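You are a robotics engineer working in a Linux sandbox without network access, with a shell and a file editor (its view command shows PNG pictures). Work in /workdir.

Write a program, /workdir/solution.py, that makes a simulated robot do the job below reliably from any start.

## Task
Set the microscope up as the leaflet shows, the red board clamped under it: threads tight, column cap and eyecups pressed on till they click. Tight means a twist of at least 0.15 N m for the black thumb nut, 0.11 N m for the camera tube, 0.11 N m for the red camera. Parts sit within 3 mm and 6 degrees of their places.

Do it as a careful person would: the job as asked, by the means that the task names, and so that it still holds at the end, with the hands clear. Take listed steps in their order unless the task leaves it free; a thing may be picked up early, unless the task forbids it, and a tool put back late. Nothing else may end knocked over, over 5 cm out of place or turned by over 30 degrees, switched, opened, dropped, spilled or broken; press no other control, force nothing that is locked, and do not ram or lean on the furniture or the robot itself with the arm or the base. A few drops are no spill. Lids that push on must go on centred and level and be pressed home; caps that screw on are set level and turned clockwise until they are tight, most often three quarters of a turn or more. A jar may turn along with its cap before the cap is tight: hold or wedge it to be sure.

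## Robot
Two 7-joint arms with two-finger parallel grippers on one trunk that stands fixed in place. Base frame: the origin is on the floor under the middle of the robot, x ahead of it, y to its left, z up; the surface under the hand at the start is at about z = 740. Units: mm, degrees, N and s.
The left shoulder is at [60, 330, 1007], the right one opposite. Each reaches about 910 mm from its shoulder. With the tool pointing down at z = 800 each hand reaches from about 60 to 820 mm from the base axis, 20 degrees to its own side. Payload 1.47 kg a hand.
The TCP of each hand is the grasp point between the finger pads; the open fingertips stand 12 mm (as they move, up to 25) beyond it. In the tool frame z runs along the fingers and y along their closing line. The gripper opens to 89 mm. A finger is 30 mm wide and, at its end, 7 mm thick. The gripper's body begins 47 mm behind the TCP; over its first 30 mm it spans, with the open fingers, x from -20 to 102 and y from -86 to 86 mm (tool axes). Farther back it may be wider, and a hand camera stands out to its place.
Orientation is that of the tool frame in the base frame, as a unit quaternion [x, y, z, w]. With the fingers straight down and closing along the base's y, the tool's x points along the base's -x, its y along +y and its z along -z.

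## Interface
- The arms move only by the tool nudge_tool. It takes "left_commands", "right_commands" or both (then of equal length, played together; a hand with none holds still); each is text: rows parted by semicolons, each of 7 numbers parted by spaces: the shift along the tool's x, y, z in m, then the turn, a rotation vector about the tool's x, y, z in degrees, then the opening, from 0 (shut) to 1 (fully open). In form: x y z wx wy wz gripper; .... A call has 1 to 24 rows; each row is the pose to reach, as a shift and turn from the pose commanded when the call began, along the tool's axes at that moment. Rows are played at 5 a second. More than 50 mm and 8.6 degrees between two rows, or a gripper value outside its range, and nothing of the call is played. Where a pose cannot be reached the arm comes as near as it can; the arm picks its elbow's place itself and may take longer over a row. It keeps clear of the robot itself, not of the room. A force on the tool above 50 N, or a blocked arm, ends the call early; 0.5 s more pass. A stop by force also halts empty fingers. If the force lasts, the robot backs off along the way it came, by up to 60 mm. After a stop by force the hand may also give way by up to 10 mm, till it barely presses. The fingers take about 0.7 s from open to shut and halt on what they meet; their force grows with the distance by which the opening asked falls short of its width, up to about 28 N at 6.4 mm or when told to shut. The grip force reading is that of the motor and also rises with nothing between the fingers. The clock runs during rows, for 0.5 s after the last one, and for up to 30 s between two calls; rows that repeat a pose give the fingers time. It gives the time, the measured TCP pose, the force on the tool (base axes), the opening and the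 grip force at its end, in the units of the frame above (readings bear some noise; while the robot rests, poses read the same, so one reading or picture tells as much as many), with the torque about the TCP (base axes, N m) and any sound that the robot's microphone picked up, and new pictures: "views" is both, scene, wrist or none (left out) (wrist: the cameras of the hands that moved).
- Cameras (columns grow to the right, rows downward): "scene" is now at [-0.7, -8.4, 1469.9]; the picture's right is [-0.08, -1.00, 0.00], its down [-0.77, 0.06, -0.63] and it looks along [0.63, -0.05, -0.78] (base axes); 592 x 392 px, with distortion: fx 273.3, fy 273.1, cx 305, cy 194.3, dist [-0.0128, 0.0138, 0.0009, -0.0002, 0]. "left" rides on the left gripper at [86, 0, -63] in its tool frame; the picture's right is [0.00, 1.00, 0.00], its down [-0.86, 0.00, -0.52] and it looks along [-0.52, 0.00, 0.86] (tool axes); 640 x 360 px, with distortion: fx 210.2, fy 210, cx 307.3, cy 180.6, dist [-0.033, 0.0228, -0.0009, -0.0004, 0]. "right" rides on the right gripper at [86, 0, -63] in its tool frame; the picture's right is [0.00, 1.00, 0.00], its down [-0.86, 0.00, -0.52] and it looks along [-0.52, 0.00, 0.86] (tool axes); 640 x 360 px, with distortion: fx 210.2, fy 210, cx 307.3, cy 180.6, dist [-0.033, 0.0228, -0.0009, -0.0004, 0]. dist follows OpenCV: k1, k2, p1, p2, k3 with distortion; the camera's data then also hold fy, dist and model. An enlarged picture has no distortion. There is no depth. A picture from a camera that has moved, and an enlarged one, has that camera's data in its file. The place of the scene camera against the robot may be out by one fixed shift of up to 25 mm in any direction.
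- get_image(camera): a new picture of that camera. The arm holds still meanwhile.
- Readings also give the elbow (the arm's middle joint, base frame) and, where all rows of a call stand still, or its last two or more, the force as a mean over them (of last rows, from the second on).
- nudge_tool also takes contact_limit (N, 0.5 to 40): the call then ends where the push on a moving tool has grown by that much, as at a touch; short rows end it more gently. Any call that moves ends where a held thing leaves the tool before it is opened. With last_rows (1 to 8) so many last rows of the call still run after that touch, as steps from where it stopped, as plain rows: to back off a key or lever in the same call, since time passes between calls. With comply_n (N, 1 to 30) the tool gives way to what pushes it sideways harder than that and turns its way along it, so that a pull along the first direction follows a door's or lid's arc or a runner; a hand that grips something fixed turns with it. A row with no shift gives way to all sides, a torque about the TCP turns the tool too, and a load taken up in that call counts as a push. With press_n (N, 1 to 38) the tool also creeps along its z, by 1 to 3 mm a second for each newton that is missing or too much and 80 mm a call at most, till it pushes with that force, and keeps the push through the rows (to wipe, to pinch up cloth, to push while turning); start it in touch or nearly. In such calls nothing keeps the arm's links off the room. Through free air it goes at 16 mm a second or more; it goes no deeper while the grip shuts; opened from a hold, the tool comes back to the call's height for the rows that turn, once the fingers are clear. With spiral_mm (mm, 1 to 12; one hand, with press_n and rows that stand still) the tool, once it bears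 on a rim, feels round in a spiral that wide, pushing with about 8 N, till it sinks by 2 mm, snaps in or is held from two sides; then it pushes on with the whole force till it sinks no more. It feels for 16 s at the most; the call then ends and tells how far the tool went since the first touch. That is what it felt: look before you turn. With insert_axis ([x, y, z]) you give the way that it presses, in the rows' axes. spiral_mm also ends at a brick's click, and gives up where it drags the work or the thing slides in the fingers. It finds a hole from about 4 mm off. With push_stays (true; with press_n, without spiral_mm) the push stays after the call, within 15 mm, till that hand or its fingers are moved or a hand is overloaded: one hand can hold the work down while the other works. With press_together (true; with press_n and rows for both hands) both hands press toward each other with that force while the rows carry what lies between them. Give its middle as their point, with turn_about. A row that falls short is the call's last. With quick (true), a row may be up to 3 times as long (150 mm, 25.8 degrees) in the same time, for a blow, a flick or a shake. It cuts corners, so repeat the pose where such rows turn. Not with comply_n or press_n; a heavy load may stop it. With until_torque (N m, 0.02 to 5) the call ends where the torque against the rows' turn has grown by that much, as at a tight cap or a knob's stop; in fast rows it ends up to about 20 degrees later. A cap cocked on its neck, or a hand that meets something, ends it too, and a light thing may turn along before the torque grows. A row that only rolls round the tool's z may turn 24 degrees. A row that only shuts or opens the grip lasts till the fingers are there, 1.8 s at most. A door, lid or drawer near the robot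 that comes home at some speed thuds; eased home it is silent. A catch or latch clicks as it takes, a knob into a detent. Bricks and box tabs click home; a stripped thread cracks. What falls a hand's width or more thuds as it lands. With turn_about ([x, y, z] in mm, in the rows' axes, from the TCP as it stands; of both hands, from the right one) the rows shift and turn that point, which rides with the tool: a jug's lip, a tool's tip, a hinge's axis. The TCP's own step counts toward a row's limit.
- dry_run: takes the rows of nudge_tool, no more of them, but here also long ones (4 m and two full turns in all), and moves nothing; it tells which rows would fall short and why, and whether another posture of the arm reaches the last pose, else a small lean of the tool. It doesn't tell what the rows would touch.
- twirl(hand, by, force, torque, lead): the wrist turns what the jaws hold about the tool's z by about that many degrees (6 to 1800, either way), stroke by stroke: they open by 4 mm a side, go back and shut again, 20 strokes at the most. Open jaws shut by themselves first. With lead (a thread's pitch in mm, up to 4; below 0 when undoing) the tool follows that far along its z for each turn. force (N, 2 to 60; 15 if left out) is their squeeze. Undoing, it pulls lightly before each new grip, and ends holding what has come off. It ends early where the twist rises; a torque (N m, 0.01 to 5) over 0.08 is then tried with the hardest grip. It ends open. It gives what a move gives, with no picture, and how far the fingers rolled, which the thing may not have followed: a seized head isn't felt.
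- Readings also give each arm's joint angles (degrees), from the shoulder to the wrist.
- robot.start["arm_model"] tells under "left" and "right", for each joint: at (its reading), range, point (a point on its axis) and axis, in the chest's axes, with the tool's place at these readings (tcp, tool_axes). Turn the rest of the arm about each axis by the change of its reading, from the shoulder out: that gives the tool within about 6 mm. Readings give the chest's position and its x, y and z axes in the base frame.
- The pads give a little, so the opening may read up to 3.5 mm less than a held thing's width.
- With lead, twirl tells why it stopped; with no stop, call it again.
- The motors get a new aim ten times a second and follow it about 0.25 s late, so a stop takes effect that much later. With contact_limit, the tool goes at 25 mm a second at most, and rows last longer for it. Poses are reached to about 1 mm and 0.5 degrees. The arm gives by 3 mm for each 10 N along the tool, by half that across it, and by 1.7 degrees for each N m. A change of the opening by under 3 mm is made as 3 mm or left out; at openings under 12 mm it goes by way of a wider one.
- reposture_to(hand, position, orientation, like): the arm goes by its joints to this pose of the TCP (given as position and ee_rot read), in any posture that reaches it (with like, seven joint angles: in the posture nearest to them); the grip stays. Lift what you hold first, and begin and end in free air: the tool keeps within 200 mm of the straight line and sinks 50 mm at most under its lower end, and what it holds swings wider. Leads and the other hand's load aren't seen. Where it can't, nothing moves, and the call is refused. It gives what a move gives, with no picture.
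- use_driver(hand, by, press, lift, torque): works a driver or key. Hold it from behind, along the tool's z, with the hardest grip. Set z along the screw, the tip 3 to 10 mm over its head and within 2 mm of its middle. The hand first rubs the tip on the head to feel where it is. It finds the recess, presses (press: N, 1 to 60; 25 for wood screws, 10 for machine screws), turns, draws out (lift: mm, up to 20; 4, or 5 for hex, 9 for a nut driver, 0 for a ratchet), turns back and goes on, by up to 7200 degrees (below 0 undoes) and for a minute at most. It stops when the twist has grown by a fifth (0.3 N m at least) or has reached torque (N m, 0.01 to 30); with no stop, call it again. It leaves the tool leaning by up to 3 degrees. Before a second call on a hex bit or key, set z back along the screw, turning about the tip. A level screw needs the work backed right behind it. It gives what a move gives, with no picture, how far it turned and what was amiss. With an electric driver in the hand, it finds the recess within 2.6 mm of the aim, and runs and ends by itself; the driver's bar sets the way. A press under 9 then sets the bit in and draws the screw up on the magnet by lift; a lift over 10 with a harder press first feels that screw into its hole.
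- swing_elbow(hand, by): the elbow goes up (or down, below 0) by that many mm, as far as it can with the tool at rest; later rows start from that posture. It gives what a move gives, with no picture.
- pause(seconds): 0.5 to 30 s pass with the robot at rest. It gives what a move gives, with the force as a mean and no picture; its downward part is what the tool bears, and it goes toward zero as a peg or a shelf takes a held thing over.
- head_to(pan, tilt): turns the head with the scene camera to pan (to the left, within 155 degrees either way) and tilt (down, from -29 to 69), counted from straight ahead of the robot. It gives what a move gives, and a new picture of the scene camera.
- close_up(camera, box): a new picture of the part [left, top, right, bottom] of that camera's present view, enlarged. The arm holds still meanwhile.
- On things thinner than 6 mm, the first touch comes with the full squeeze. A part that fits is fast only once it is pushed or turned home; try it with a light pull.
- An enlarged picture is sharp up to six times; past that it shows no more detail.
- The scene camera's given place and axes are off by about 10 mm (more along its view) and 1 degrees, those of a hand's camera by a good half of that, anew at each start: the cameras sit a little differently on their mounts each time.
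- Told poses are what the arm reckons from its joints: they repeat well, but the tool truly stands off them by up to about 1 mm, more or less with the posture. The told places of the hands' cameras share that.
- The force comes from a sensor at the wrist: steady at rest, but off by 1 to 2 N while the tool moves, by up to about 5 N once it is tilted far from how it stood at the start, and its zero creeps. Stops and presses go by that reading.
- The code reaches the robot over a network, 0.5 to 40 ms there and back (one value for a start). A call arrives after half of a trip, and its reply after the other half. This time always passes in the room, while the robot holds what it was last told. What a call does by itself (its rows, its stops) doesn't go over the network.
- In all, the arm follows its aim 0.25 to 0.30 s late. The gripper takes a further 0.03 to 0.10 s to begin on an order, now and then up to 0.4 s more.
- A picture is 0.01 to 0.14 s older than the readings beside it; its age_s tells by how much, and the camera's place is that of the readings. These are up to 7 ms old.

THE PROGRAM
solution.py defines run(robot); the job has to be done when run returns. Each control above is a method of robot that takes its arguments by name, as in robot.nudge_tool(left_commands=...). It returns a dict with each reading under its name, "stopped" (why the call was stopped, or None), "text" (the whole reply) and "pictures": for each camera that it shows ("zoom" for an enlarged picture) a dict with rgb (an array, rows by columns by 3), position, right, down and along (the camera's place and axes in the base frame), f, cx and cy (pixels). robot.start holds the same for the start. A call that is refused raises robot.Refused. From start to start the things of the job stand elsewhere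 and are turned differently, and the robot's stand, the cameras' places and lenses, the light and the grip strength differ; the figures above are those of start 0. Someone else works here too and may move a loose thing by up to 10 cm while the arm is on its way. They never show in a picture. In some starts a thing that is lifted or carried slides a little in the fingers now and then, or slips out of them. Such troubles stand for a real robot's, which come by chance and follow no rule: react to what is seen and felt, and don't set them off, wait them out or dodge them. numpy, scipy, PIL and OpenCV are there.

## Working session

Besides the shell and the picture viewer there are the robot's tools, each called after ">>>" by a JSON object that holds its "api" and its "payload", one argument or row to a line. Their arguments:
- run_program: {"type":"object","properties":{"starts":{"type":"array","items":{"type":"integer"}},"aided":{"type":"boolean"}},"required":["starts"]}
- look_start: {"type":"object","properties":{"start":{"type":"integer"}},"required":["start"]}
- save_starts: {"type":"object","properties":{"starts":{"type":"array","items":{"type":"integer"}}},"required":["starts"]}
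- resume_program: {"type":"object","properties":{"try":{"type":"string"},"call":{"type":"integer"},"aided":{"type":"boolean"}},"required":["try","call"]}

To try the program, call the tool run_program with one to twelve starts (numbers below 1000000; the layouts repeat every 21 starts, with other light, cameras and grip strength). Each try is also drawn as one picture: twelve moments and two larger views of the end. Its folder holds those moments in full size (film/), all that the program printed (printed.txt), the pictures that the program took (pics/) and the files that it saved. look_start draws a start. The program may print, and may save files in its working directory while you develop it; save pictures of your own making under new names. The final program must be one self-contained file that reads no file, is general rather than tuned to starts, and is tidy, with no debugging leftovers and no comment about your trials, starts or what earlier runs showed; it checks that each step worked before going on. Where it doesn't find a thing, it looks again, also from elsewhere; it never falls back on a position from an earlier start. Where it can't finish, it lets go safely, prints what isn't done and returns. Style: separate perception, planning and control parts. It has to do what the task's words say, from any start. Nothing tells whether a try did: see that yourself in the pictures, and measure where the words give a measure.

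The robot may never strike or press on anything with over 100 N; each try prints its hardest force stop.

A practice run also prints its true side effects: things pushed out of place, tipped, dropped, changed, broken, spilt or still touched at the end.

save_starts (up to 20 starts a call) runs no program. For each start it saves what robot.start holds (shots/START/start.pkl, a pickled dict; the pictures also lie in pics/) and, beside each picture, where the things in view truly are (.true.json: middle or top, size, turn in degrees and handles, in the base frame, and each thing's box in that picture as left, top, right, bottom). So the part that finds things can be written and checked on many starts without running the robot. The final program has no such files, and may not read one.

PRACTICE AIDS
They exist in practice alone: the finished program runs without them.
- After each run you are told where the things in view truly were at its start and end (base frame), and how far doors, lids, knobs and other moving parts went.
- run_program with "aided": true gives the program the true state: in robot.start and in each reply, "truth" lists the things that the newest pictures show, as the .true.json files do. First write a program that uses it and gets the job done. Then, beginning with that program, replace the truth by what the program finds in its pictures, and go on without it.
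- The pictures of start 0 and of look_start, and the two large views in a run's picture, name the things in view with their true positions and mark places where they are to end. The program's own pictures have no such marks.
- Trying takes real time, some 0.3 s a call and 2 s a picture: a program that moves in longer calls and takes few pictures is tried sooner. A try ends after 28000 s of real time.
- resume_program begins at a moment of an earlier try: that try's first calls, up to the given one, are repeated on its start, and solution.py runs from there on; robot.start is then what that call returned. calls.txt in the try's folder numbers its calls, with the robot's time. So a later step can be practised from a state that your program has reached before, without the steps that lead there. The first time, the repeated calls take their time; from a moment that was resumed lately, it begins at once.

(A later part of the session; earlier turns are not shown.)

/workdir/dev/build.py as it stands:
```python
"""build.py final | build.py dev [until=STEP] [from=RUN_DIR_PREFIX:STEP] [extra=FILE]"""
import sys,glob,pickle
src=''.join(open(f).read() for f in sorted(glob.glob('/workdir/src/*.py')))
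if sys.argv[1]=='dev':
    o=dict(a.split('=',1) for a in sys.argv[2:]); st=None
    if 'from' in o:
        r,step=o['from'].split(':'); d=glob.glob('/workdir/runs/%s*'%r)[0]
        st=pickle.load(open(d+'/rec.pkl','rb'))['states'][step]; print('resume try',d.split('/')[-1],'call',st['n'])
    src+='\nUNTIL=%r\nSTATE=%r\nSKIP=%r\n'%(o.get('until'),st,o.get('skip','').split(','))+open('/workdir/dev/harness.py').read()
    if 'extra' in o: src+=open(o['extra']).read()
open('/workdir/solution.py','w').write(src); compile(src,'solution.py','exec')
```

```bash
cd /workdir/src; cat 70_job.py 60_control.py
```

```text
# =====================================================================================
# Control: the job
# =====================================================================================

SURVEY_BOX, FINGER_BOXES = (125, 0, 489, 205), ((70, 195, 300, 324), (315, 195, 545, 324))


class Job:
    def __init__(self, robot):
        arms, chest = robot.start['arm_model'], robot.start['chest position']
        limbs = [Limb(name, Joints(arms[name], chest)) for name in ('left', 'right')]
        self.hands, self.scene = {limb.name: Hand(robot, limb) for limb in limbs}, Scene()
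        self.planner = Planner(limbs, self.scene)
        self.leg, self.surveys, self.doubts = None, 0, {}

    # ----- looking

    def go_home(self, hand):
        """Brings an empty hand home: round the things if it can, else upward and then by its joints."""
        if gap(hand.frame, hand.limb.home)[0] > 20:
            for _ in range(4):
                with suppress(Trouble):
                    hand.travel(hand.limb.home, self.scene.things)
                    break
                hand.glide(moved(hand.aim, 40 * Z), stride=10, contact_limit=15)
            hand.unwind()

    def survey_views(self, boxes=()):
        """Pictures of the whole table, each time from other places, and of the boxes in each hand's first view."""
        views, extras = [], []
        for hand in self.hands.values():
            hand.opening = WIDEST
            for index, frame in enumerate(self.planner.survey_frames(hand.limb, self.surveys)):
                with suppress(Trouble):
                    hand.travel(frame, self.scene.things)
                extras += [hand.view(box) for box in boxes if index == 0]
                views.append(hand.view(SURVEY_BOX))
            self.go_home(hand)
        self.surveys += 1
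        return views, extras

    def wanted(self):
        return [KINDS[step.kind] for step in self.planner.open_steps()]

    def first_survey(self):
        for hand in self.hands.values():
            self.go_home(hand)
        views = []
        for _ in SURVEY_PATTERNS:
            more, finger_views = self.survey_views(() if self.scene.placed else FINGER_BOXES)
            views += more
            if not self.scene.placed:
                self.scene.find_fixtures(views, finger_views)
            if self.scene.placed and (self.scene.find_loose(self.wanted(), views) or self.surveys > 1):
                return
        raise Trouble('the base is not found')

    def look_at(self, thing, limbs, shunned=None):
        """A close view of the thing from a place of its own, as a list that is empty if there is no such place."""
        limb, frame = self.planner.viewpoint(thing, limbs, shunned)
        if limb is None:
            return []
        hand = self.hands[limb.name]
        hand.opening = WIDEST
        hand.travel(frame, self.scene.things)
        return [hand.view_of(surroundings(thing, 15))]

    def inspect(self, step):
        """Looks closely at the things for a step that have been seen only from afar."""
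        for thing in set(self.planner.things_for(step)) - self.scene.sighted:
            views = self.look_at(thing, self.planner.limbs)
            if views and not self.scene.refit(thing, views):
                self.scene.things.remove(thing)
            for hand in self.hands.values():
                self.go_home(hand)

    def locate(self, hand, view, mouth, parent):
        """Fits the microscope, and the parent on it, to a close view and to a wide one round the mouth of a seat."""
        views = [view, hand.view_of(square(mouth, 130))]
        if not self.scene.refit_stand(views):
            raise Trouble('the microscope is not where it was')
        if parent != 'base':
            things = [self.scene.placed[name] for name in family(parent) if name in self.scene.placed]
            self.scene.refit_placed(things, views, (0.8, 0.3))

    def sight(self, hand, points=()):
        """Looks how the held thing sits in the fingers; gives the view, which also shows the points."""
        thing = hand.load
        view = hand.view_of(np.vstack([surroundings(thing, 6), *points]))
        thing.frame = view.tool @ hand.held
        if not self.scene.refit_held(thing, view) and thing.kind.soft:
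            raise Slip('it is not in the fingers')
        hand.held = inverse(view.tool) @ thing.frame
        return view

    def check(self, hand, thing, step):
        """Looks, if need be from two places, whether the thing sits on its seat."""
        parent, eye, errors = self.scene.placed[step.parent], None, []
        felt = level_with(inverse(parent.frame) @ thing.frame, step.seat)
        for play in ((1.5, 0.8), (3, 2.5)):
            views = [hand.view_of(surroundings(thing, 15))] if eye is None else self.look_at(thing, [hand.limb], eye)
            for view in views:
                self.locate(hand, view, thing.frame, step.parent)
                seat, thing.frame, eye = parent.frame @ step.seat, parent.frame @ felt, view.eye
                if step.twist:
                    seat = seat @ turn(Z, heading(thing.frame[:3, 0] @ seat[:3, :3]))
                support = self.scene.refit_placed([thing], views, play)
                heed_mark(thing, self.scene.evidence(views, self.scene.others(thing)))
                distance, angle = thing.kind.apart(thing.frame, seat)
                across = thing.kind.apart(level_with(thing.frame, seat), seat)[0]
                if support > Guess.FAIR:
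                    errors.append(max(distance / 5, angle / 6, across / 2.7 if step.drop else 0))
                    if np.mean(errors) < 1:
                        return
        raise Trouble('it does not sit in its place')

    # ----- handling

    def approach(self, plan, step):
        """Brings a hand close over a thing, looking at it on the way; gives the leg that is to follow."""
        leg, last, views = None, None, []
        for _ in range(5):
            leg = leg or plan(step)
            if leg is None:
                self.clear_hands()
                self.inspect(step)
                leg = plan(step)
            if leg is None:
                self.planner.dare()
                leg = plan(step)
            if leg is None:
                raise NoLeg('it is not found, or no hand can take it')
            if last and last.limb is not leg.limb:
                self.go_home(self.hands[last.limb.name])
            hand, thing, views = self.hands[leg.limb.name], leg.thing, views[-1:] * bool(last and last.thing is leg.thing)
            hand.opening, last = WIDEST if leg.pick.station.standoff > 120 else leg.pick.opening, leg
            hand.travel(leg.pick.hover, self.scene.things)
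            for back in (None, 65):
                if back:
                    hand.opening = leg.pick.opening
                    hand.glide(leg.pick.tool @ shift(z=-back))
                views.append(hand.view_of(surroundings(thing, 6 if back else 20)))
                if not self.scene.refit(thing, views) and not leg.in_place:
                    self.scene.things.remove(thing)
                    raise Trouble('it is not where it was')
                frame = thing.kind.nearest(thing.frame, leg.pick.frame)
                near = np.less(gap(frame, leg.pick.frame), (15, 30)).all()
                visit = near and self.planner.rechecked(leg, replace(leg.pick, frame=frame))
                leg = visit and replace(leg, pick=visit)
                if not leg:
                    break
            else:
                return leg
        raise Trouble('no grasp holds up to a close look')

    def grip(self, hand, leg):
        visit, thing = leg.pick, leg.thing
        hand.opening, near = visit.opening, visit.tool @ shift(z=-4)
        hand.glide(visit.tool @ shift(z=-35))
        deepest = visit.tool @ shift(z=leg.grasp.grope)
        hand.play(hand.steps(hand.aim, near, 4) + hand.steps(near, deepest, 1.2), contact_limit=6)
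        if carry(inverse(visit.tool), hand.frame[:3, 3])[2] < -3:
            hand.limb.shunned.append(visit.tool)
            raise Trouble('the fingers met something')
        hand.set_opening(0.72 * leg.grasp.width if thing.kind.soft else 0)
        if not thing.kind.soft and not -5 - leg.grasp.yielding < hand.width - leg.grasp.width < 5:
            hand.limb.shunned.append(visit.tool)
            raise Trouble('the fingers did not get hold of it')
        off = twist_of(inverse(hand.frame) @ visit.tool) * (1, 0, 1, 0, 1, 0)
        hand.load, hand.held = thing, frame_of(off) @ inverse(leg.grasp.tool)

    def lift(self, hand, visit):
        if not hand.glide(visit.lifted, stride=5, contact_limit=18):
            hand.glide(visit.tool, stride=5, contact_limit=18)
            hand.load = None
            raise Trouble('it does not come free')

    def release(self, hand, visit):
        hand.set_opening(visit.opening)
        hand.glide(hand.aim @ shift(z=-min(visit.station.standoff, 100)), stride=15)

    def put_down(self, hand, visit):
        thing = hand.load
        hand.travel(visit.lifted, self.scene.things)
        self.sight(hand)
        lower(hand, visit.frame @ inverse(hand.held), unit(visit.station.way_out), 8, 7)
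        thing.frame = visit.rest
        self.release(hand, visit)

    def seat(self, hand, leg):
        """Brings the held thing onto its seat, as far as it goes without force; gives the force on the free tool."""
        visit, step = leg.put, leg.put.station.step
        parent = self.scene.placed[step.parent]
        place = inverse(parent.frame) @ visit.frame
        hand.travel(visit.lifted, self.scene.things)
        for _ in range(3):
            known, mouth = parent.frame, parent.frame @ place @ shift(z=step.guided)
            self.locate(hand, self.sight(hand, square(mouth, 20)), mouth, step.parent)
            if step.blind and gap(known, parent.frame)[0] < 7:
                parent.frame = blend(known, parent.frame, 0.35)
            frame, grasp, free = parent.frame @ place, replace(leg.grasp, tool=inverse(hand.held)), hand.force
            slid = np.greater(gap(grasp.tool, leg.grasp.tool), (4 + grasp.grope, 5)).any()
            if slid and not self.planner.rechecked(replace(leg, grasp=grasp), replace(visit, frame=frame)):
                raise Trouble('it has slid too far in the fingers')
            target, axis = frame @ grasp.tool, frame[:3, 2]
            if insert(hand, target, axis, step, free) and hand.width > grasp.width - 5:
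                return free
            hand.glide(moved(hand.aim, axis * (step.guided + 25 - (hand.aim - target)[:3, 3] @ axis)), stride=8)
        raise Trouble('it does not go in')

    def seat_of(self, step):
        return self.scene.placed[step.parent].frame @ step.seat

    def install(self, hand, leg):
        """Seats the held thing and makes it fast; where that is in doubt, tries once more before it goes on."""
        thing, visit, step = leg.thing, leg.put, leg.put.station.step
        hand.clicked, doubt = False, None
        free = hand.force if leg.in_place else self.seat(hand, leg)
        if step.press:
            hand.push(-visit.frame[:3, 2], 8, 5)
        if step.twist:
            screwing = Screwing(hand, step, replace(visit, frame=self.seat_of(step)), free)
            if not (screwing.tighten() if step.mate in (None, *self.scene.placed) else screwing.snug()):
                doubt = 'it is not felt to be tight'
        else:
            hand.relax(free)
            if step.drop:
                hand.bear(free - 4 * visit.frame[:3, 2])
        self.release(hand, visit)
        for _ in range(2 * bool(step.press)):
            if not hand.clicked:
                self.press_home(hand, thing, step)
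        if step.press and not hand.clicked:
            doubt = 'no click was heard'
        again = self.doubts.pop(step.name, None)
        if doubt:
            self.doubts[step.name] = doubt
        if doubt and step.twist and not again:
            raise Trouble(doubt)
        if doubt or not (step.twist or step.press):
            self.check(hand, thing, step)
        seat = self.seat_of(step)
        thing.frame = level_with(thing.kind.nearest(thing.frame, seat), seat)
        self.scene.placed[step.name] = thing

    def press_home(self, hand, thing, step):
        """Presses along the thing's axis, slanting toward the microscope's middle plane so as not to twist it."""
        seat, base = self.seat_of(step), self.scene.placed['base'].frame
        thing.frame = level_with(thing.frame, seat)
        target = self.planner.pressing_frame(hand.limb, thing, step.press, hand.frame)
        if target is None:
            raise Trouble('there is no room to press it')
        hand.opening = step.press
        hand.travel(moved(target, 30 * seat[:3, 2]), self.scene.things)
        press(hand, target, seat[:3, 2], unit(seat[:3, 2] + base[:3, 1] * (inverse(base) @ seat)[1, 3] / 150))
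        hand.opening = 60
        hand.glide(hand.aim @ shift(z=-30))

    def move(self, plan, step):
        """Does the leg that the plan gives, and brings the hand home."""
        self.leg = leg = self.approach(plan, step)
        hand = self.hands[leg.limb.name]
        try:
            self.grip(hand, leg)
            if not leg.in_place:
                self.lift(hand, leg.pick)
            if leg.put.station.step:
                self.install(hand, leg)
            else:
                self.put_down(hand, leg.put)
        except Slip:
            self.lose(hand, leg)
            raise
        self.go_home(hand)

    # ----- troubles

    def lose(self, hand, leg):
        """Forgets where a thing that has slipped is, unless it can only have gone down its guide."""
        thing, step, hand.load = leg.thing, leg.put.station.step, None
        if not self.planner.is_guided(thing, step):
            self.scene.things = self.scene.others(thing)
        elif not step.twist:
            thing.frame = leg.put.rest

    def clear(self, hand):
        """Puts back what the hand holds, and brings it home."""
        for _ in range(3):
            try:
                if hand.load and not self.planner.is_guided(hand.load, self.leg.put.station.step, True):
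                    self.put_down(hand, self.leg.pick)
                elif gap(hand.frame, hand.limb.home)[0] > 20:
                    hand.set_opening(hand.width + 9)
                    hand.glide(hand.aim @ shift(z=-50), stride=10, contact_limit=15)
                return self.go_home(hand)
            except Slip:
                self.lose(hand, self.leg)
            except Trouble:
                hand.glide(moved(hand.aim, 40 * Z), stride=10, contact_limit=15)

    def clear_hands(self):
        for hand in self.hands.values():
            self.clear(hand)

    def persist(self, action, step, tries):
        """Tries an action for a step; after each trouble clears the hands and looks over the table anew."""
        for left in reversed(range(tries)):
            try:
                return action(step)
< truncated lines 312-331 >
...name not in self.scene.placed:
            raise Trouble('it does not get to its seat')

    def do(self, step):
        urgent = self.planner.open_steps()[1:] if step.kind == 'arm' else []
        for _ in range(2):
            urgent = [later for later in urgent if self.planner.is_urgent(later)]
            for later in urgent[::-1]:
                with suppress(Trouble):
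                    self.persist(self.fetch_early, later, 3)
            urgent = [later for later in urgent if not self.scene.sighted & set(self.planner.things_for(later)[:1])]
        self.persist(self.set_up, step, 8)
        self.planner.start_afresh()
        for snug in (other for other in STEPS if other.mate == step.name):
            del self.scene.placed[snug.name]
            self.do(snug)


def run(robot):
    job = Job(robot)
    try:
        job.first_survey()
        for step in STEPS:
            job.do(step)
    except Trouble as trouble:
        print(f'Stopped: {trouble}.')
    undone = [step.name for step in job.planner.open_steps()] + [f'{name} ({doubt})' for name, doubt in job.doubts.items()]
    print('Not done: ' + '; '.join(undone) if undone else 'The microscope is set up.')


# =====================================================================================
# Control: one hand, with its camera and its senses
# =====================================================================================

class Trouble(Exception):
    """Something went otherwise than planned."""


class NoLeg(Trouble):
    """No way is known to move a thing on."""


class Slip(Trouble):
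    """The fingers have lost what they held."""


def surroundings(body, margin):
    """Points round the body, as far as the margin from it."""
    points = carry(body.frame, body.shape.hull)
    return np.vstack([points + margin * side * axis for side in SIDES for axis in (X, Y, Z)])


def square(frame, reach):
    return carry(frame, [(x * reach, y * reach, 0) for x, y in CORNERS])


class Hand:
    """The aim is where the tool would be without a load; the rows of a call count from there."""

    MOST_ROWS, SWING, GIVE = 24, 7.0, np.array([0.15, 0.15, 0.3])

    def __init__(self, robot, limb):
        self.robot, self.limb, self.name = robot, limb, limb.name
        self.read(robot.start)
        self.camera = Camera(robot.start['pictures'][self.name], self.frame)
        self.aim, self.opening, self.clicked = self.frame, WIDEST, False
        self.load = self.held = None

    def read(self, reply):
        def reading(name):
            return np.array(reply[f'{self.name}_{name}'], float)
        self.frame = pose(reading('position'), Rotation.from_quat(reading('ee_rot')).as_matrix())
        self.force, self.torque, self.width = reading('wrist_force'), reading('ft_torque'), float(reading('grip_width'))
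        self.elbow, self.angles = reading('elbow'), reading('joint angles')
        self.stopped, self.text = reply['stopped'], reply['text']

    def nudge(self, frames, **options):
        twists = [twist_of(inverse(self.aim) @ frame) / (1000, 1000, 1000, 1, 1, 1) for frame in frames]
        rows = ';'.join(' '.join(f'{value:.5f}' for value in (*twist, self.opening / WIDEST)) for twist in twists)
        try:
            self.read(self.robot.nudge_tool(**{f'{self.name}_commands': rows}, **options))
        except self.robot.Refused as refusal:
            raise Trouble(f'a move was refused: {refusal}') from None
        heard = self.text.partition('heard:')[2].partition('\n')[0]
        self.clicked |= 'snap' in heard or 'click' in heard
        if self.load:
            self.load.frame = self.frame @ self.held
            if self.width < 1.5 or 'left the tool' in self.text:
                self.aim, self.load = self.frame, None
                raise Slip('it slipped out of the fingers')

    def play(self, frames, loaded=False, **options):
        """Sends the tool through the frames; tells whether it got to the last without a stop."""
        while len(frames):
            frames = [*self.steps(self.aim, frames[0], 48, 8.5), *frames[1:]]
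            part, frames = frames[:self.MOST_ROWS], frames[self.MOST_ROWS:]
            self.nudge(part, **options)
            distance, angle = gap(part[-1], self.frame)
            if self.stopped or 'press_n' in options or distance > (15 if loaded else 2) or angle > 3:
                self.aim = self.frame
            else:
                self.aim = part[-1] if loaded else blend(part[-1], self.frame, 0.5)
            if self.stopped or distance > 15:
                return False
        return True

    @staticmethod
    def steps(start, end, stride, swing=SWING):
        distance, angle = gap(start, end)
        count = int(max(distance / stride, angle / swing)) + 1
        return [blend(start, end, (k + 1) / count) for k in range(count)]

    def glide(self, target, stride=30.0, **options):
        done = self.play(self.steps(self.aim, target, stride), **options)
        return self.glide(target, stride, **options) if 'left the tool' in self.text else done

    def travel(self, target, bodies):
        """Takes the tool, with what it holds, to the target round the bodies."""
        balls = hand_balls(round(max(self.opening, self.width)), 12)
        if self.load:
            balls = np.vstack([balls, shape_balls(self.load.shape, self.held)])
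        bodies = [body for body in bodies if body is not self.load]
        states = find_way(self.limb, self.aim, target, balls, bodies, bool(self.load))
        if states is None:
            raise Trouble('there is no free way')
        frames = self.limb.along(states, 30 if self.load else 40, self.SWING)
        for part in np.array_split(frames, 3 if angle_between(target[:3, 2], -Z) > 40 else 1):
            if not self.play(part):
                self.limb.shunned.append(target)
                raise Trouble('the arm did not get there')
            if self.elbow[2] < self.limb.shoulder[2]:
                with suppress(self.robot.Refused):
                    self.read(self.robot.swing_elbow(hand=self.name, by=80))

    def take_posture(self, frame, angles):
        """Goes to the frame by the joints, so that they end near these angles; tells whether it could."""
        with suppress(self.robot.Refused):
            self.read(self.robot.reposture_to(
                hand=self.name, position=frame[:3, 3].tolist(), like=angles.tolist(),
                orientation=Rotation.from_matrix(frame[:3, :3]).as_quat().tolist()))
            self.aim = self.frame
            return True
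        return False

    def unwind(self):
        """Brings the joints home, the elbow up and out; a wrist that has flipped over goes first, bit by bit."""
        joints = self.limb.joints
        if not self.take_posture(self.limb.home, joints.HOME) and self.angles[5] < 0:
            for angles in np.linspace(self.angles, np.r_[self.angles[:4], joints.HOME[4:]], 9)[1:]:
                self.take_posture(joints.links(angles)[0], angles)
            self.take_posture(self.limb.home, joints.HOME)

    def set_opening(self, opening):
        self.opening, self.load = float(np.clip(opening, 0, WIDEST)), None
        self.play([self.aim], loaded=True)

    def push(self, direction, newtons, rows, **options):
        """Creeps along the direction till the tool pushes with this force."""
        self.play([self.aim] * rows, press_n=newtons, insert_axis=(direction @ self.aim[:3, :3]).tolist(), **options)

    def bend(self, free):
        """How far the arm is bent by the force that has come on top of the free one."""
        return self.aim[:3, :3] @ (self.GIVE * ((self.force - free) @ self.aim[:3, :3]))

    def bear(self, force):
        """Moves by as much as the arm has to bend for the force on the tool to become this."""
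        self.play([moved(self.aim, self.bend(force))] * 3, loaded=True)

    def relax(self, free):
        """Gives way till the tool no longer pushes."""
        for _ in range(3):
            if np.linalg.norm(self.force - free) > 4:
                self.bear(free)
        self.aim = self.frame

    def moment_about(self, frame):
        """The torque (N m) on the tool about the frame's z."""
        return (self.torque + np.cross(self.frame[:3, 3] - frame[:3, 3], self.force) / 1000) @ frame[:3, 2]

    def view(self, box):
        picture = self.robot.close_up(camera=self.name, box=[int(round(side)) for side in box])['pictures']['zoom']
        self.camera.align(picture, self.frame)
        return View(picture, self.camera, self.width)

    def view_of(self, points):
        return self.view(self.camera.box_round(carry(inverse(self.frame), points)))


# =====================================================================================
# Control: moves that go by feel
# =====================================================================================

def lower(hand, target, axis, guided, beyond=3.5):
    """Lowers the tool along the axis till it bears, slowly where it may touch; gives its height over the target."""
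    heights = sorted({*np.arange(guided + 3, guided - 4, -1.2), *np.linspace(guided - 4, 3, 8 * (guided > 12)),
                      *np.arange(min(3, guided - 4), -beyond, -1.0)}, reverse=True)
    if hand.glide(moved(target, axis * (guided + 5)), stride=5, contact_limit=8):
        hand.play([moved(target, axis * height) for height in heights], contact_limit=5)
    return (hand.frame - target)[:3, 3] @ axis


def insert(hand, target, axis, step, free):
    """Takes the held thing down its guide, feeling round where it sticks; tells whether it got as far as it can go."""
    def astray():
        return gap(level_with(hand.frame, pose(target[:3, 3]) @ aligned(pose(), axis)), target)[0] > 4.5

    enough = 3.5 if not (step.twist or step.press) else min(step.guided + 2, 9.5)
    left = lower(hand, target, axis, step.guided, 3.5 if step.drop else 5)
    for _ in range(4 * (step.guided > 3)):
        if not enough - 1 < left < step.guided + 3.5 or astray():
            break
        bend = hand.bend(free)
        hand.glide(moved(hand.aim, bend - axis * (bend @ axis)))
        hand.push(-axis, 10, 3, spiral_mm=4)
        hand.relax(free)
        before, left = left, (hand.frame - target)[:3, 3] @ axis
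        if left > before - 1.5:
            break
    return left < enough and not astray()


def press(hand, target, axis, line):
    """Sets the fingertips down along the axis and presses against the line, harder and harder, till something clicks."""
    free = hand.force
    lower(hand, target, axis, 9)
    for newtons in (10, 15, 20, 24, 28, 32, 35, 38, 40, 41, 42, 42):
        if not hand.clicked and gap(hand.frame, target)[0] < 11:
            hand.bear(free + newtons * line)
    hand.relax(free)
    hand.glide(moved(target, 30 * axis), stride=10)


class Screwing:
    """Runs a held thing down its thread stroke by stroke, and tightens it in small turns."""

    NUDGE, SLACK, DRAG = 3.0, 0.06, 0.12
    SNUG, RISE = 0.04, 0.004

    def __init__(self, hand, step, visit, free):
        self.hand, self.step, self.visit, self.free = hand, step, visit, free
        self.thing, self.tool, self.width = hand.load, inverse(hand.held), hand.width
        self.start, self.angle = hand.aim @ hand.held, 0.0
        self.idles, self.twists = [], [0.0] * 3

    def turn_to(self, angle, pace=8.2, **options):
        angles = np.linspace(self.angle, angle, int(abs(angle - self.angle) / pace) + 2)[1:]
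        done = self.hand.play([self.start @ turn(Z, -each) @ self.tool for each in angles], loaded=True, **options)
        self.angle = angle if done else -twist_of(inverse(self.start) @ self.hand.aim @ inverse(self.tool))[5]
        return done

    def centre(self):
        """Shifts the axis to where the fingers feel it."""
        across = self.hand.bend(self.free) @ self.start[:3, :3] * (1, 1, 0)
        self.start = self.start @ pose(0.7 * across.clip(-1, 1))

    def engage(self):
        """Makes the first stroke slowly and under a light push, so that the thread takes."""
        hand, axis = self.hand, self.visit.frame[:3, 2]
        for _ in range(3):
            if abs((hand.force - self.free) @ axis - 3.5) > 1.5:
                hand.bear(self.free + 4 * axis)
        self.start = hand.aim @ hand.held
        self.turn_to(STROKE, 4, until_torque=0.15)

    def regrip(self):
        """Goes back for another stroke, noting what the sensor reads with open fingers at both its ends."""
        hand = self.hand
        hand.set_opening(self.visit.opening)
        if self.angle < STROKE - 20:
            self.turn_to(STROKE)
        at_end, height = hand.moment_about(self.start), carry(inverse(self.visit.frame), self.start[:3, 3])[2]
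        self.start = self.start @ shift(z=-self.step.lead * STROKE / 360 * (height > -1.5))
        self.turn_to(0)
        self.idles.append((hand.moment_about(self.start), at_end))
        self.free = hand.force
        hand.set_opening(0)
        if hand.width < self.width - 4:
            raise Slip('it is no longer on its thread')
        self.centre()

    def feel(self):
        """The twist (N m) with which the thing resists, as the median of the last readings."""
        idle = np.interp(self.angle, (0, STROKE), np.mean(self.idles[-5:], axis=0))
        self.twists.append(self.hand.moment_about(self.start) - idle)
        return np.median(self.twists[-3:])

    def run(self, enough):
        """Turns till the twist is more than enough, or stays level as the fingers slip; gives that twist."""
        strokes = int(360 / STROKE * (self.step.guided / self.step.lead + 2))
        self.engage()
        careful = 6 * (self.angle < STROKE)
        self.regrip()
        for _ in range(strokes + 400):
            if self.angle > STROKE - 1:
                if len(self.idles) > strokes:
                    break
                self.regrip()
            if careful:
                self.turn_to(min(self.angle + self.NUDGE, STROKE))
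            elif not self.turn_to(STROKE, until_torque=0.1):
                careful = 6
            twist = self.feel()
            self.thing.frame = self.start @ turn(Z, -self.angle)
            if twist > enough:
                return twist
            if np.sum(np.greater(self.twists[-30:], self.DRAG)) >= 24:
                return np.median(self.twists[-15:])
            careful = 5 if twist > self.SLACK or self.twists[-1] > 1.5 * self.SLACK else max(careful - 1, 0)
            if not careful:
                self.centre()
        return 0.0

    def tighten(self):
        twist = self.run(1.5 * self.step.twist)
        print(f'{self.step.name}: turned with {twist:.2f} N m')
        return twist > self.step.twist

    def snug(self):
        """Turns till the thing bears, and back till it only just does; tells whether it came to bear."""
        twist = self.run(0.07)
        self.turn_to(self.angle - np.clip((twist - self.SNUG) / self.RISE, 0, 25))
        return twist > self.SNUG
```

```bash
cd /workdir/dev; cp -r ../src src_ctx15; python3 build.py dev; cat harness.py
```

```text
# ---------------- development harness (not part of the final program) ----------------
import pickle as _pk, base64 as _b64, time as _tm, traceback as _tb, zlib as _z
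np.set_printoptions(precision=1, suppress=True, linewidth=200)
class _Dev:
    limit = 6600; n = 0; replies = []; states = {}; shots = []; f = None; t0 = _tm.time(); job = None; npic = 0; quiet = False; hush = False
def say(*a):
    if _Dev.f: _print(*a, file=_Dev.f, flush=True)
def _v(a, k=1): return '(' + ' '.join('%.*f' % (k, x) for x in a) + ')'
class _Rec:
    def __init__(s, robot): s.robot = robot; s.start = robot.start; s.Refused = robot.Refused
    def __getattr__(s, name):
        def call(**k):
            _Dev.n += 1
            try: r = getattr(s.robot, name)(**k)
            except s.Refused as e:
                _Dev.replies.append((name, k, str(e))); say('  #%d REFUSED' % _Dev.n, name, e); raise
            q = dict(r); q['pictures'] = {c: {a: b for a, b in p.items() if a != 'rgb'} for c, p in r.get('pictures', {}).items()}
            _Dev.replies.append((name, k, q))
            if name == 'close_up':
                _Dev.npic += 1; r['pictures']['zoom']['index'] = _Dev.npic - 1
            h = k.get('hand') or ('left' if 'left_commands' in k else 'right' if 'right_commands' in k else None)
            if h and h + '_position' in r and not _Dev.hush:
                extra = [l for l in r['text'].split('\n') if l and not l.startswith(('left_', 'right_', 'time', 'chest', 'head pan')) and 'joints allow' not in l and ('hardest press' not in l or l != getattr(_Dev, 'hard', '') and not setattr(_Dev, 'hard', l))]
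                opts = {a: b for a, b in k.items() if not a.endswith('commands') and a not in ('hand', 'position', 'orientation', 'like', 'insert_axis')}
                say('  #%d t%.0f %s %s%s p%s F%s T%s w%.1f g%.0f %s %s' % (_Dev.n, r['time'], name[:5], h[0], k.get(h + '_commands', '').count(';') + 1, _v(r[h + '_position']), _v(r[h + '_wrist_force']), _v(r[h + '_ft_torque'], 2), r[h + '_grip_width'], r[h + '_grip_force'], opts or '', ' | '.join(extra).replace('the force on the tool changed by as much as was asked; the commanded pose now lies on the row\'s line, as far along as the tool got', 'TOUCH')[:400]))
            return r
        return call
def _state(job):
    sc = job.scene
    return dict(n=_Dev.n, npic=_Dev.npic, things=[(t.kind.name, t.frame.tolist()) for t in sc.things], placed={k: sc.things.index(t) for k, t in sc.placed.items()}, outline=sc.outline.tolist(),
                hands=[dict(mount=h.camera.mount.tolist(), colour=h.camera.table_colour.tolist(), aim=h.aim.tolist(), opening=h.opening, offset=h.camera.offset.tolist(), focal=h.camera.focal, middle=h.camera.middle.tolist()) for h in job.hands.values()], surveys=job.surveys)
def _restore(job, st):
    sc = job.scene; sc.things = [Thing(KINDS[n], np.array(f)) for n, f in st['things']]; sc.placed = {k: sc.things[i] for k, i in st['placed'].items()}; sc.outline = np.array(st['outline'])
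    for h, d in zip(job.hands.values(), st['hands']):
        h.camera.mount[:] = d['mount']; h.camera.table_colour = np.array(d['colour']); h.aim = np.array(d['aim']); h.opening = d['opening']; h.camera.offset = np.array(d['offset']); h.camera.focal = d['focal']; h.camera.middle = np.array(d['middle'])
    _Dev.n = st['n']; job.surveys = st.get('surveys', 1)
_vinit = View.__init__
def _vi(s, picture, *a):
    _vinit(s, picture, *a); s.index = picture.get('index'); s.meta = ({**{k: v for k, v in picture.items() if k != 'rgb'}, 'position': s.told[:3, 3]}, a[1])
View.__init__ = _vi
_fit = fit_edges
def fit_edges(*a, **k):
    _Dev.q = _fit(*a, **k); _Dev.qs.append(_Dev.q); return _Dev.q
_Dev.qs = []
def _shot(tag, views, things, prior=None):
    for v in views: _Dev.shots.append(dict(tag=tag, n=_Dev.n, index=v.index, meta=v.meta, mount=v.mount.copy(), colour=v.camera.table_colour, prior=prior, things=[(t.kind.name, t.frame.copy()) for t in things], others=[(t.kind.name, t.frame.copy()) for t in _Dev.job.scene.others(*things)]))
def _wrap(cls, name):
    def deco(f):
        if not hasattr(cls, name): return
        old = getattr(cls, name)
        def new(*a, **k):
            _Dev.qs = []; return f(old, *a, **k)
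        setattr(cls, name, new)
    return deco
def _qs(): return 'q' + _v(_Dev.qs[-9:], 2)
@_wrap(Scene, 'refit')
def _(old, s, thing, views):
    f = thing.frame.copy(); r = old(s, thing, views); _shot('lie ' + thing.kind.name, views[-1:], [thing], (f, len(views)))
    say(' refit', thing.kind.name, r, _v(thing.centre), 'tilt %.1f' % angle_between(thing.frame[:3, 2], Z), 'd', _v(thing.centre - carry(f, thing.shape.centre)), 'a%.1f' % thing.kind.apart(f, thing.frame)[1], _qs(), 'shot', len(_Dev.shots) - 1); return r
@_wrap(Scene, 'refit_held')
def _(old, s, thing, view):
    f = thing.frame.copy(); r = old(s, thing, view); _shot('held ' + thing.kind.name, [view], [thing], f)
    say(' held', r, _v(twist_of(inverse(view.tool) @ thing.frame @ inverse(f) @ view.tool)), _qs(), 'shot', len(_Dev.shots) - 1); return r
@_wrap(Scene, 'refit_stand')
def _(old, s, views):
    r = old(s, views); _shot('stand', views, list(s.placed.values()))
    say(' stand', r, 'base', _v(twist_of(s.placed['base'].frame)), _qs(), 'shot', len(_Dev.shots) - 1); return r
@_wrap(Scene, 'refit_placed')
def _(old, s, things, views, play):
    thing = things[0]; f = thing.frame.copy(); r = old(s, things, views, play); _shot('placed', views[-1:] if play[0] > 2 else views[:1], things, f)
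    say(' placed', thing.kind.name, _v(twist_of(inverse(f) @ thing.frame)), _qs(), 'shot', len(_Dev.shots) - 1); return r
_ti = Trouble.__init__
def _tinit(s, *a): _ti(s, *a); say(' !! TROUBLE', *a); 0
Trouble.__init__ = _tinit
_print = print
def print(*a): _print(_Dev.n, *a)
_Dev.step = ''
@_wrap(Scene, 'find_loose')
def _(old, s, kinds, views):
    t = _tm.time(); r = old(s, kinds, views); _shot('survey', views, s.things)
    say(' survey %.0fs' % (_tm.time() - t), r, len(s.things), '; '.join('%s%s t%.0f' % (t.kind.name, _v(t.centre, 0), angle_between(t.frame[:3, 2], Z)) for t in s.things if t not in s.placed.values()), 'shot', len(_Dev.shots) - 1)
    say(' mounts', [_v(twist_of(h.camera.mount), 2) for h in _Dev.job.hands.values()]); return r
def _desc(l):
    def v(x):
        s = l.limb.state(x.tool); return '(%d,%d,%d l%d r%d o%d)' % (*x.frame[:3, 3], np.hypot(*s[3:5]), l.limb.roll(x.tool)[1], x.opening)
    return '%s w%d g%d/%.1f %s>%s' % (l.limb.name, l.grasp.width, angle_between(l.grasp.tool[:3, 2], -Z), l.grasp.cost, v(l.pick), v(l.put))
@_wrap(Planner, 'first_leg')
def _(old, s, thing, *a, **k):
    t = _tm.time(); r = old(s, thing, *a, **k); say(' plan %.1fs' % (_tm.time() - t), thing.kind.name, r and _desc(r)); return r
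_lower = lower
def lower(*a):
    r = _lower(*a); say(' lower left %.1f' % r); return r
_insert = insert
def insert(hand, target, axis, *a):
    r = _insert(hand, target, axis, *a); say(' insert', r, _v(hand.frame[:3, 3] - target[:3, 3])); return r
@_wrap(Screwing, 'run')
def _(old, s, *a):
    _Dev.hush = True; s.log = []; n = _Dev.n; z = s.start.copy()
    r = None
    try: r = old(s, *a); return r
    finally:
        _Dev.hush = False; say(' screw', r and round(r, 3), 'idle', _v(np.mean(s.idles[-5:] or [[0]], axis=0), 2), 'calls %d-%d' % (n, _Dev.n), 'strokes', len(s.log), 'angle %.0f' % s.angle, 'went', _v(carry(inverse(z), s.start[:3, 3])), 'twists', ' '.join('%.0f' % (100 * t) for t in s.twists[-50:]), 'F', ' '.join(s.log[:2] + s.log[-3:]))
@_wrap(Screwing, 'regrip')
def _(old, s):
    s.log.append(_v(s.hand.force - s.free, 0)); return old(s)
@_wrap(Job, 'check')
def _(old, s, hand, thing, step):
    def rel(): seat = s.seat_of(step); return _v(twist_of(inverse(seat) @ thing.kind.nearest(thing.frame, seat)))
    felt = rel()
    try: return old(s, hand, thing, step)
    finally: say(' check', 'felt', felt, 'seen', rel(), 'at', _v(thing.centre))
@_wrap(Job, 'do')
def _(old, s, step):
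    if step.name in s.scene.placed: return True
    _Dev.step = step.name; _Dev.states.setdefault(step.name + '2' * (step.name in _Dev.states), _state(s)); say('== %s  call %d  real %.0fs' % (step.name, _Dev.n, _tm.time() - _Dev.t0))
    if step.name == UNTIL: raise SystemExit
    try: return old(s, step)
    finally: _truth(s)
def _truth(job):
    robot = job.hands['left'].robot
    if 'truth' not in robot.start: return
    T = robot.get_image(camera='scene')['truth']; T = T['things'] if isinstance(T, dict) else T; b = job.scene.placed['base'].frame
    say(' TRUTH', '; '.join('%s %g,%g,%g y%g t%g' % (t['name'].split()[-1], *t['centre'], t.get('yaw', 0), t.get('tilt', 0)) for t in T if abs(t['centre'][0] - b[0, 3] - 20) < 115 and abs(t['centre'][1] - b[1, 3]) < 115))
@_wrap(Job, '__init__')
def _(old, s, robot):
    old(s, robot); _Dev.job = s
@_wrap(Job, 'first_survey')
def _(old, s):
    return _restore(s, STATE) if STATE else old(s)
def _final():
    from PIL import Image
    job = _Dev.job; sc = job.scene
    if 'camera' not in sc.placed: return
    t = Thing(KINDS['sleeve'], sc.placed['head'].frame @ shift(-5, 0, 25)); ims = []
    for limb in job.planner.limbs:
        with suppress(Trouble):
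            h = job.hands[limb.name]; h.opening = WIDEST
            h.travel(pose(sc.placed['tube'].centre) @ shift(-55, 185 * limb.side, -25) @ turn(Z, -70 * limb.side) @ turn(Y, -42) @ DOWN, sc.things)
            v = h.view_of(np.vstack([surroundings(sc.placed[n], 8) for n in ('camera', 'head', 'left eyecup', 'right eyecup', 'cap')])); ims.append(v.rgb)
            for n in ('tube', 'camera', 'left eyecup', 'right eyecup'):
                th = sc.placed[n]; seat = job.seat_of([x for x in STEPS if x.name == n][0])
            job.go_home(h)
    if ims: Image.fromarray(np.hstack([np.asarray(i, np.uint8) for i in ims])).save('end.png')
_run = run
def run(robot):
    if not _Dev.f: _Dev.f = open('log.txt', 'w')
    import faulthandler, signal
    faulthandler.dump_traceback_later(_Dev.limit + 300, exit=True, file=_Dev.f)
    def _late(*a): say('WATCHDOG', ''.join(_tb.format_stack()[-8:])); raise SystemExit
    with suppress(Exception): signal.signal(signal.SIGALRM, _late); signal.alarm(_Dev.limit)
    rec = _Rec(robot); start = dict(robot.start)
    if STATE: start['pictures'] = {n: dict(f=210, cx=320, cy=180, position=np.zeros(3)) for n in ('left', 'right')}; rec.start = start
    try: _run(rec); _final()
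    except SystemExit: pass
    except Exception: say(_tb.format_exc()); print(_tb.format_exc()[-300:])
    finally:
        faulthandler.cancel_dump_traceback_later()
        with suppress(Exception): signal.alarm(0)
        start['pictures'] = {c: {a: b for a, b in p.items() if a != 'rgb'} for c, p in start['pictures'].items()}
        if not _Dev.quiet: _pk.dump(dict(start=start, replies=_Dev.replies, states=_Dev.states, shots=_Dev.shots, resumed=STATE), open('rec.pkl', 'wb'))
        print('calls', _Dev.n, 'placed', len(_Dev.job.scene.placed) - 1, 'real %.0fs' % (_tm.time() - _Dev.t0))
```

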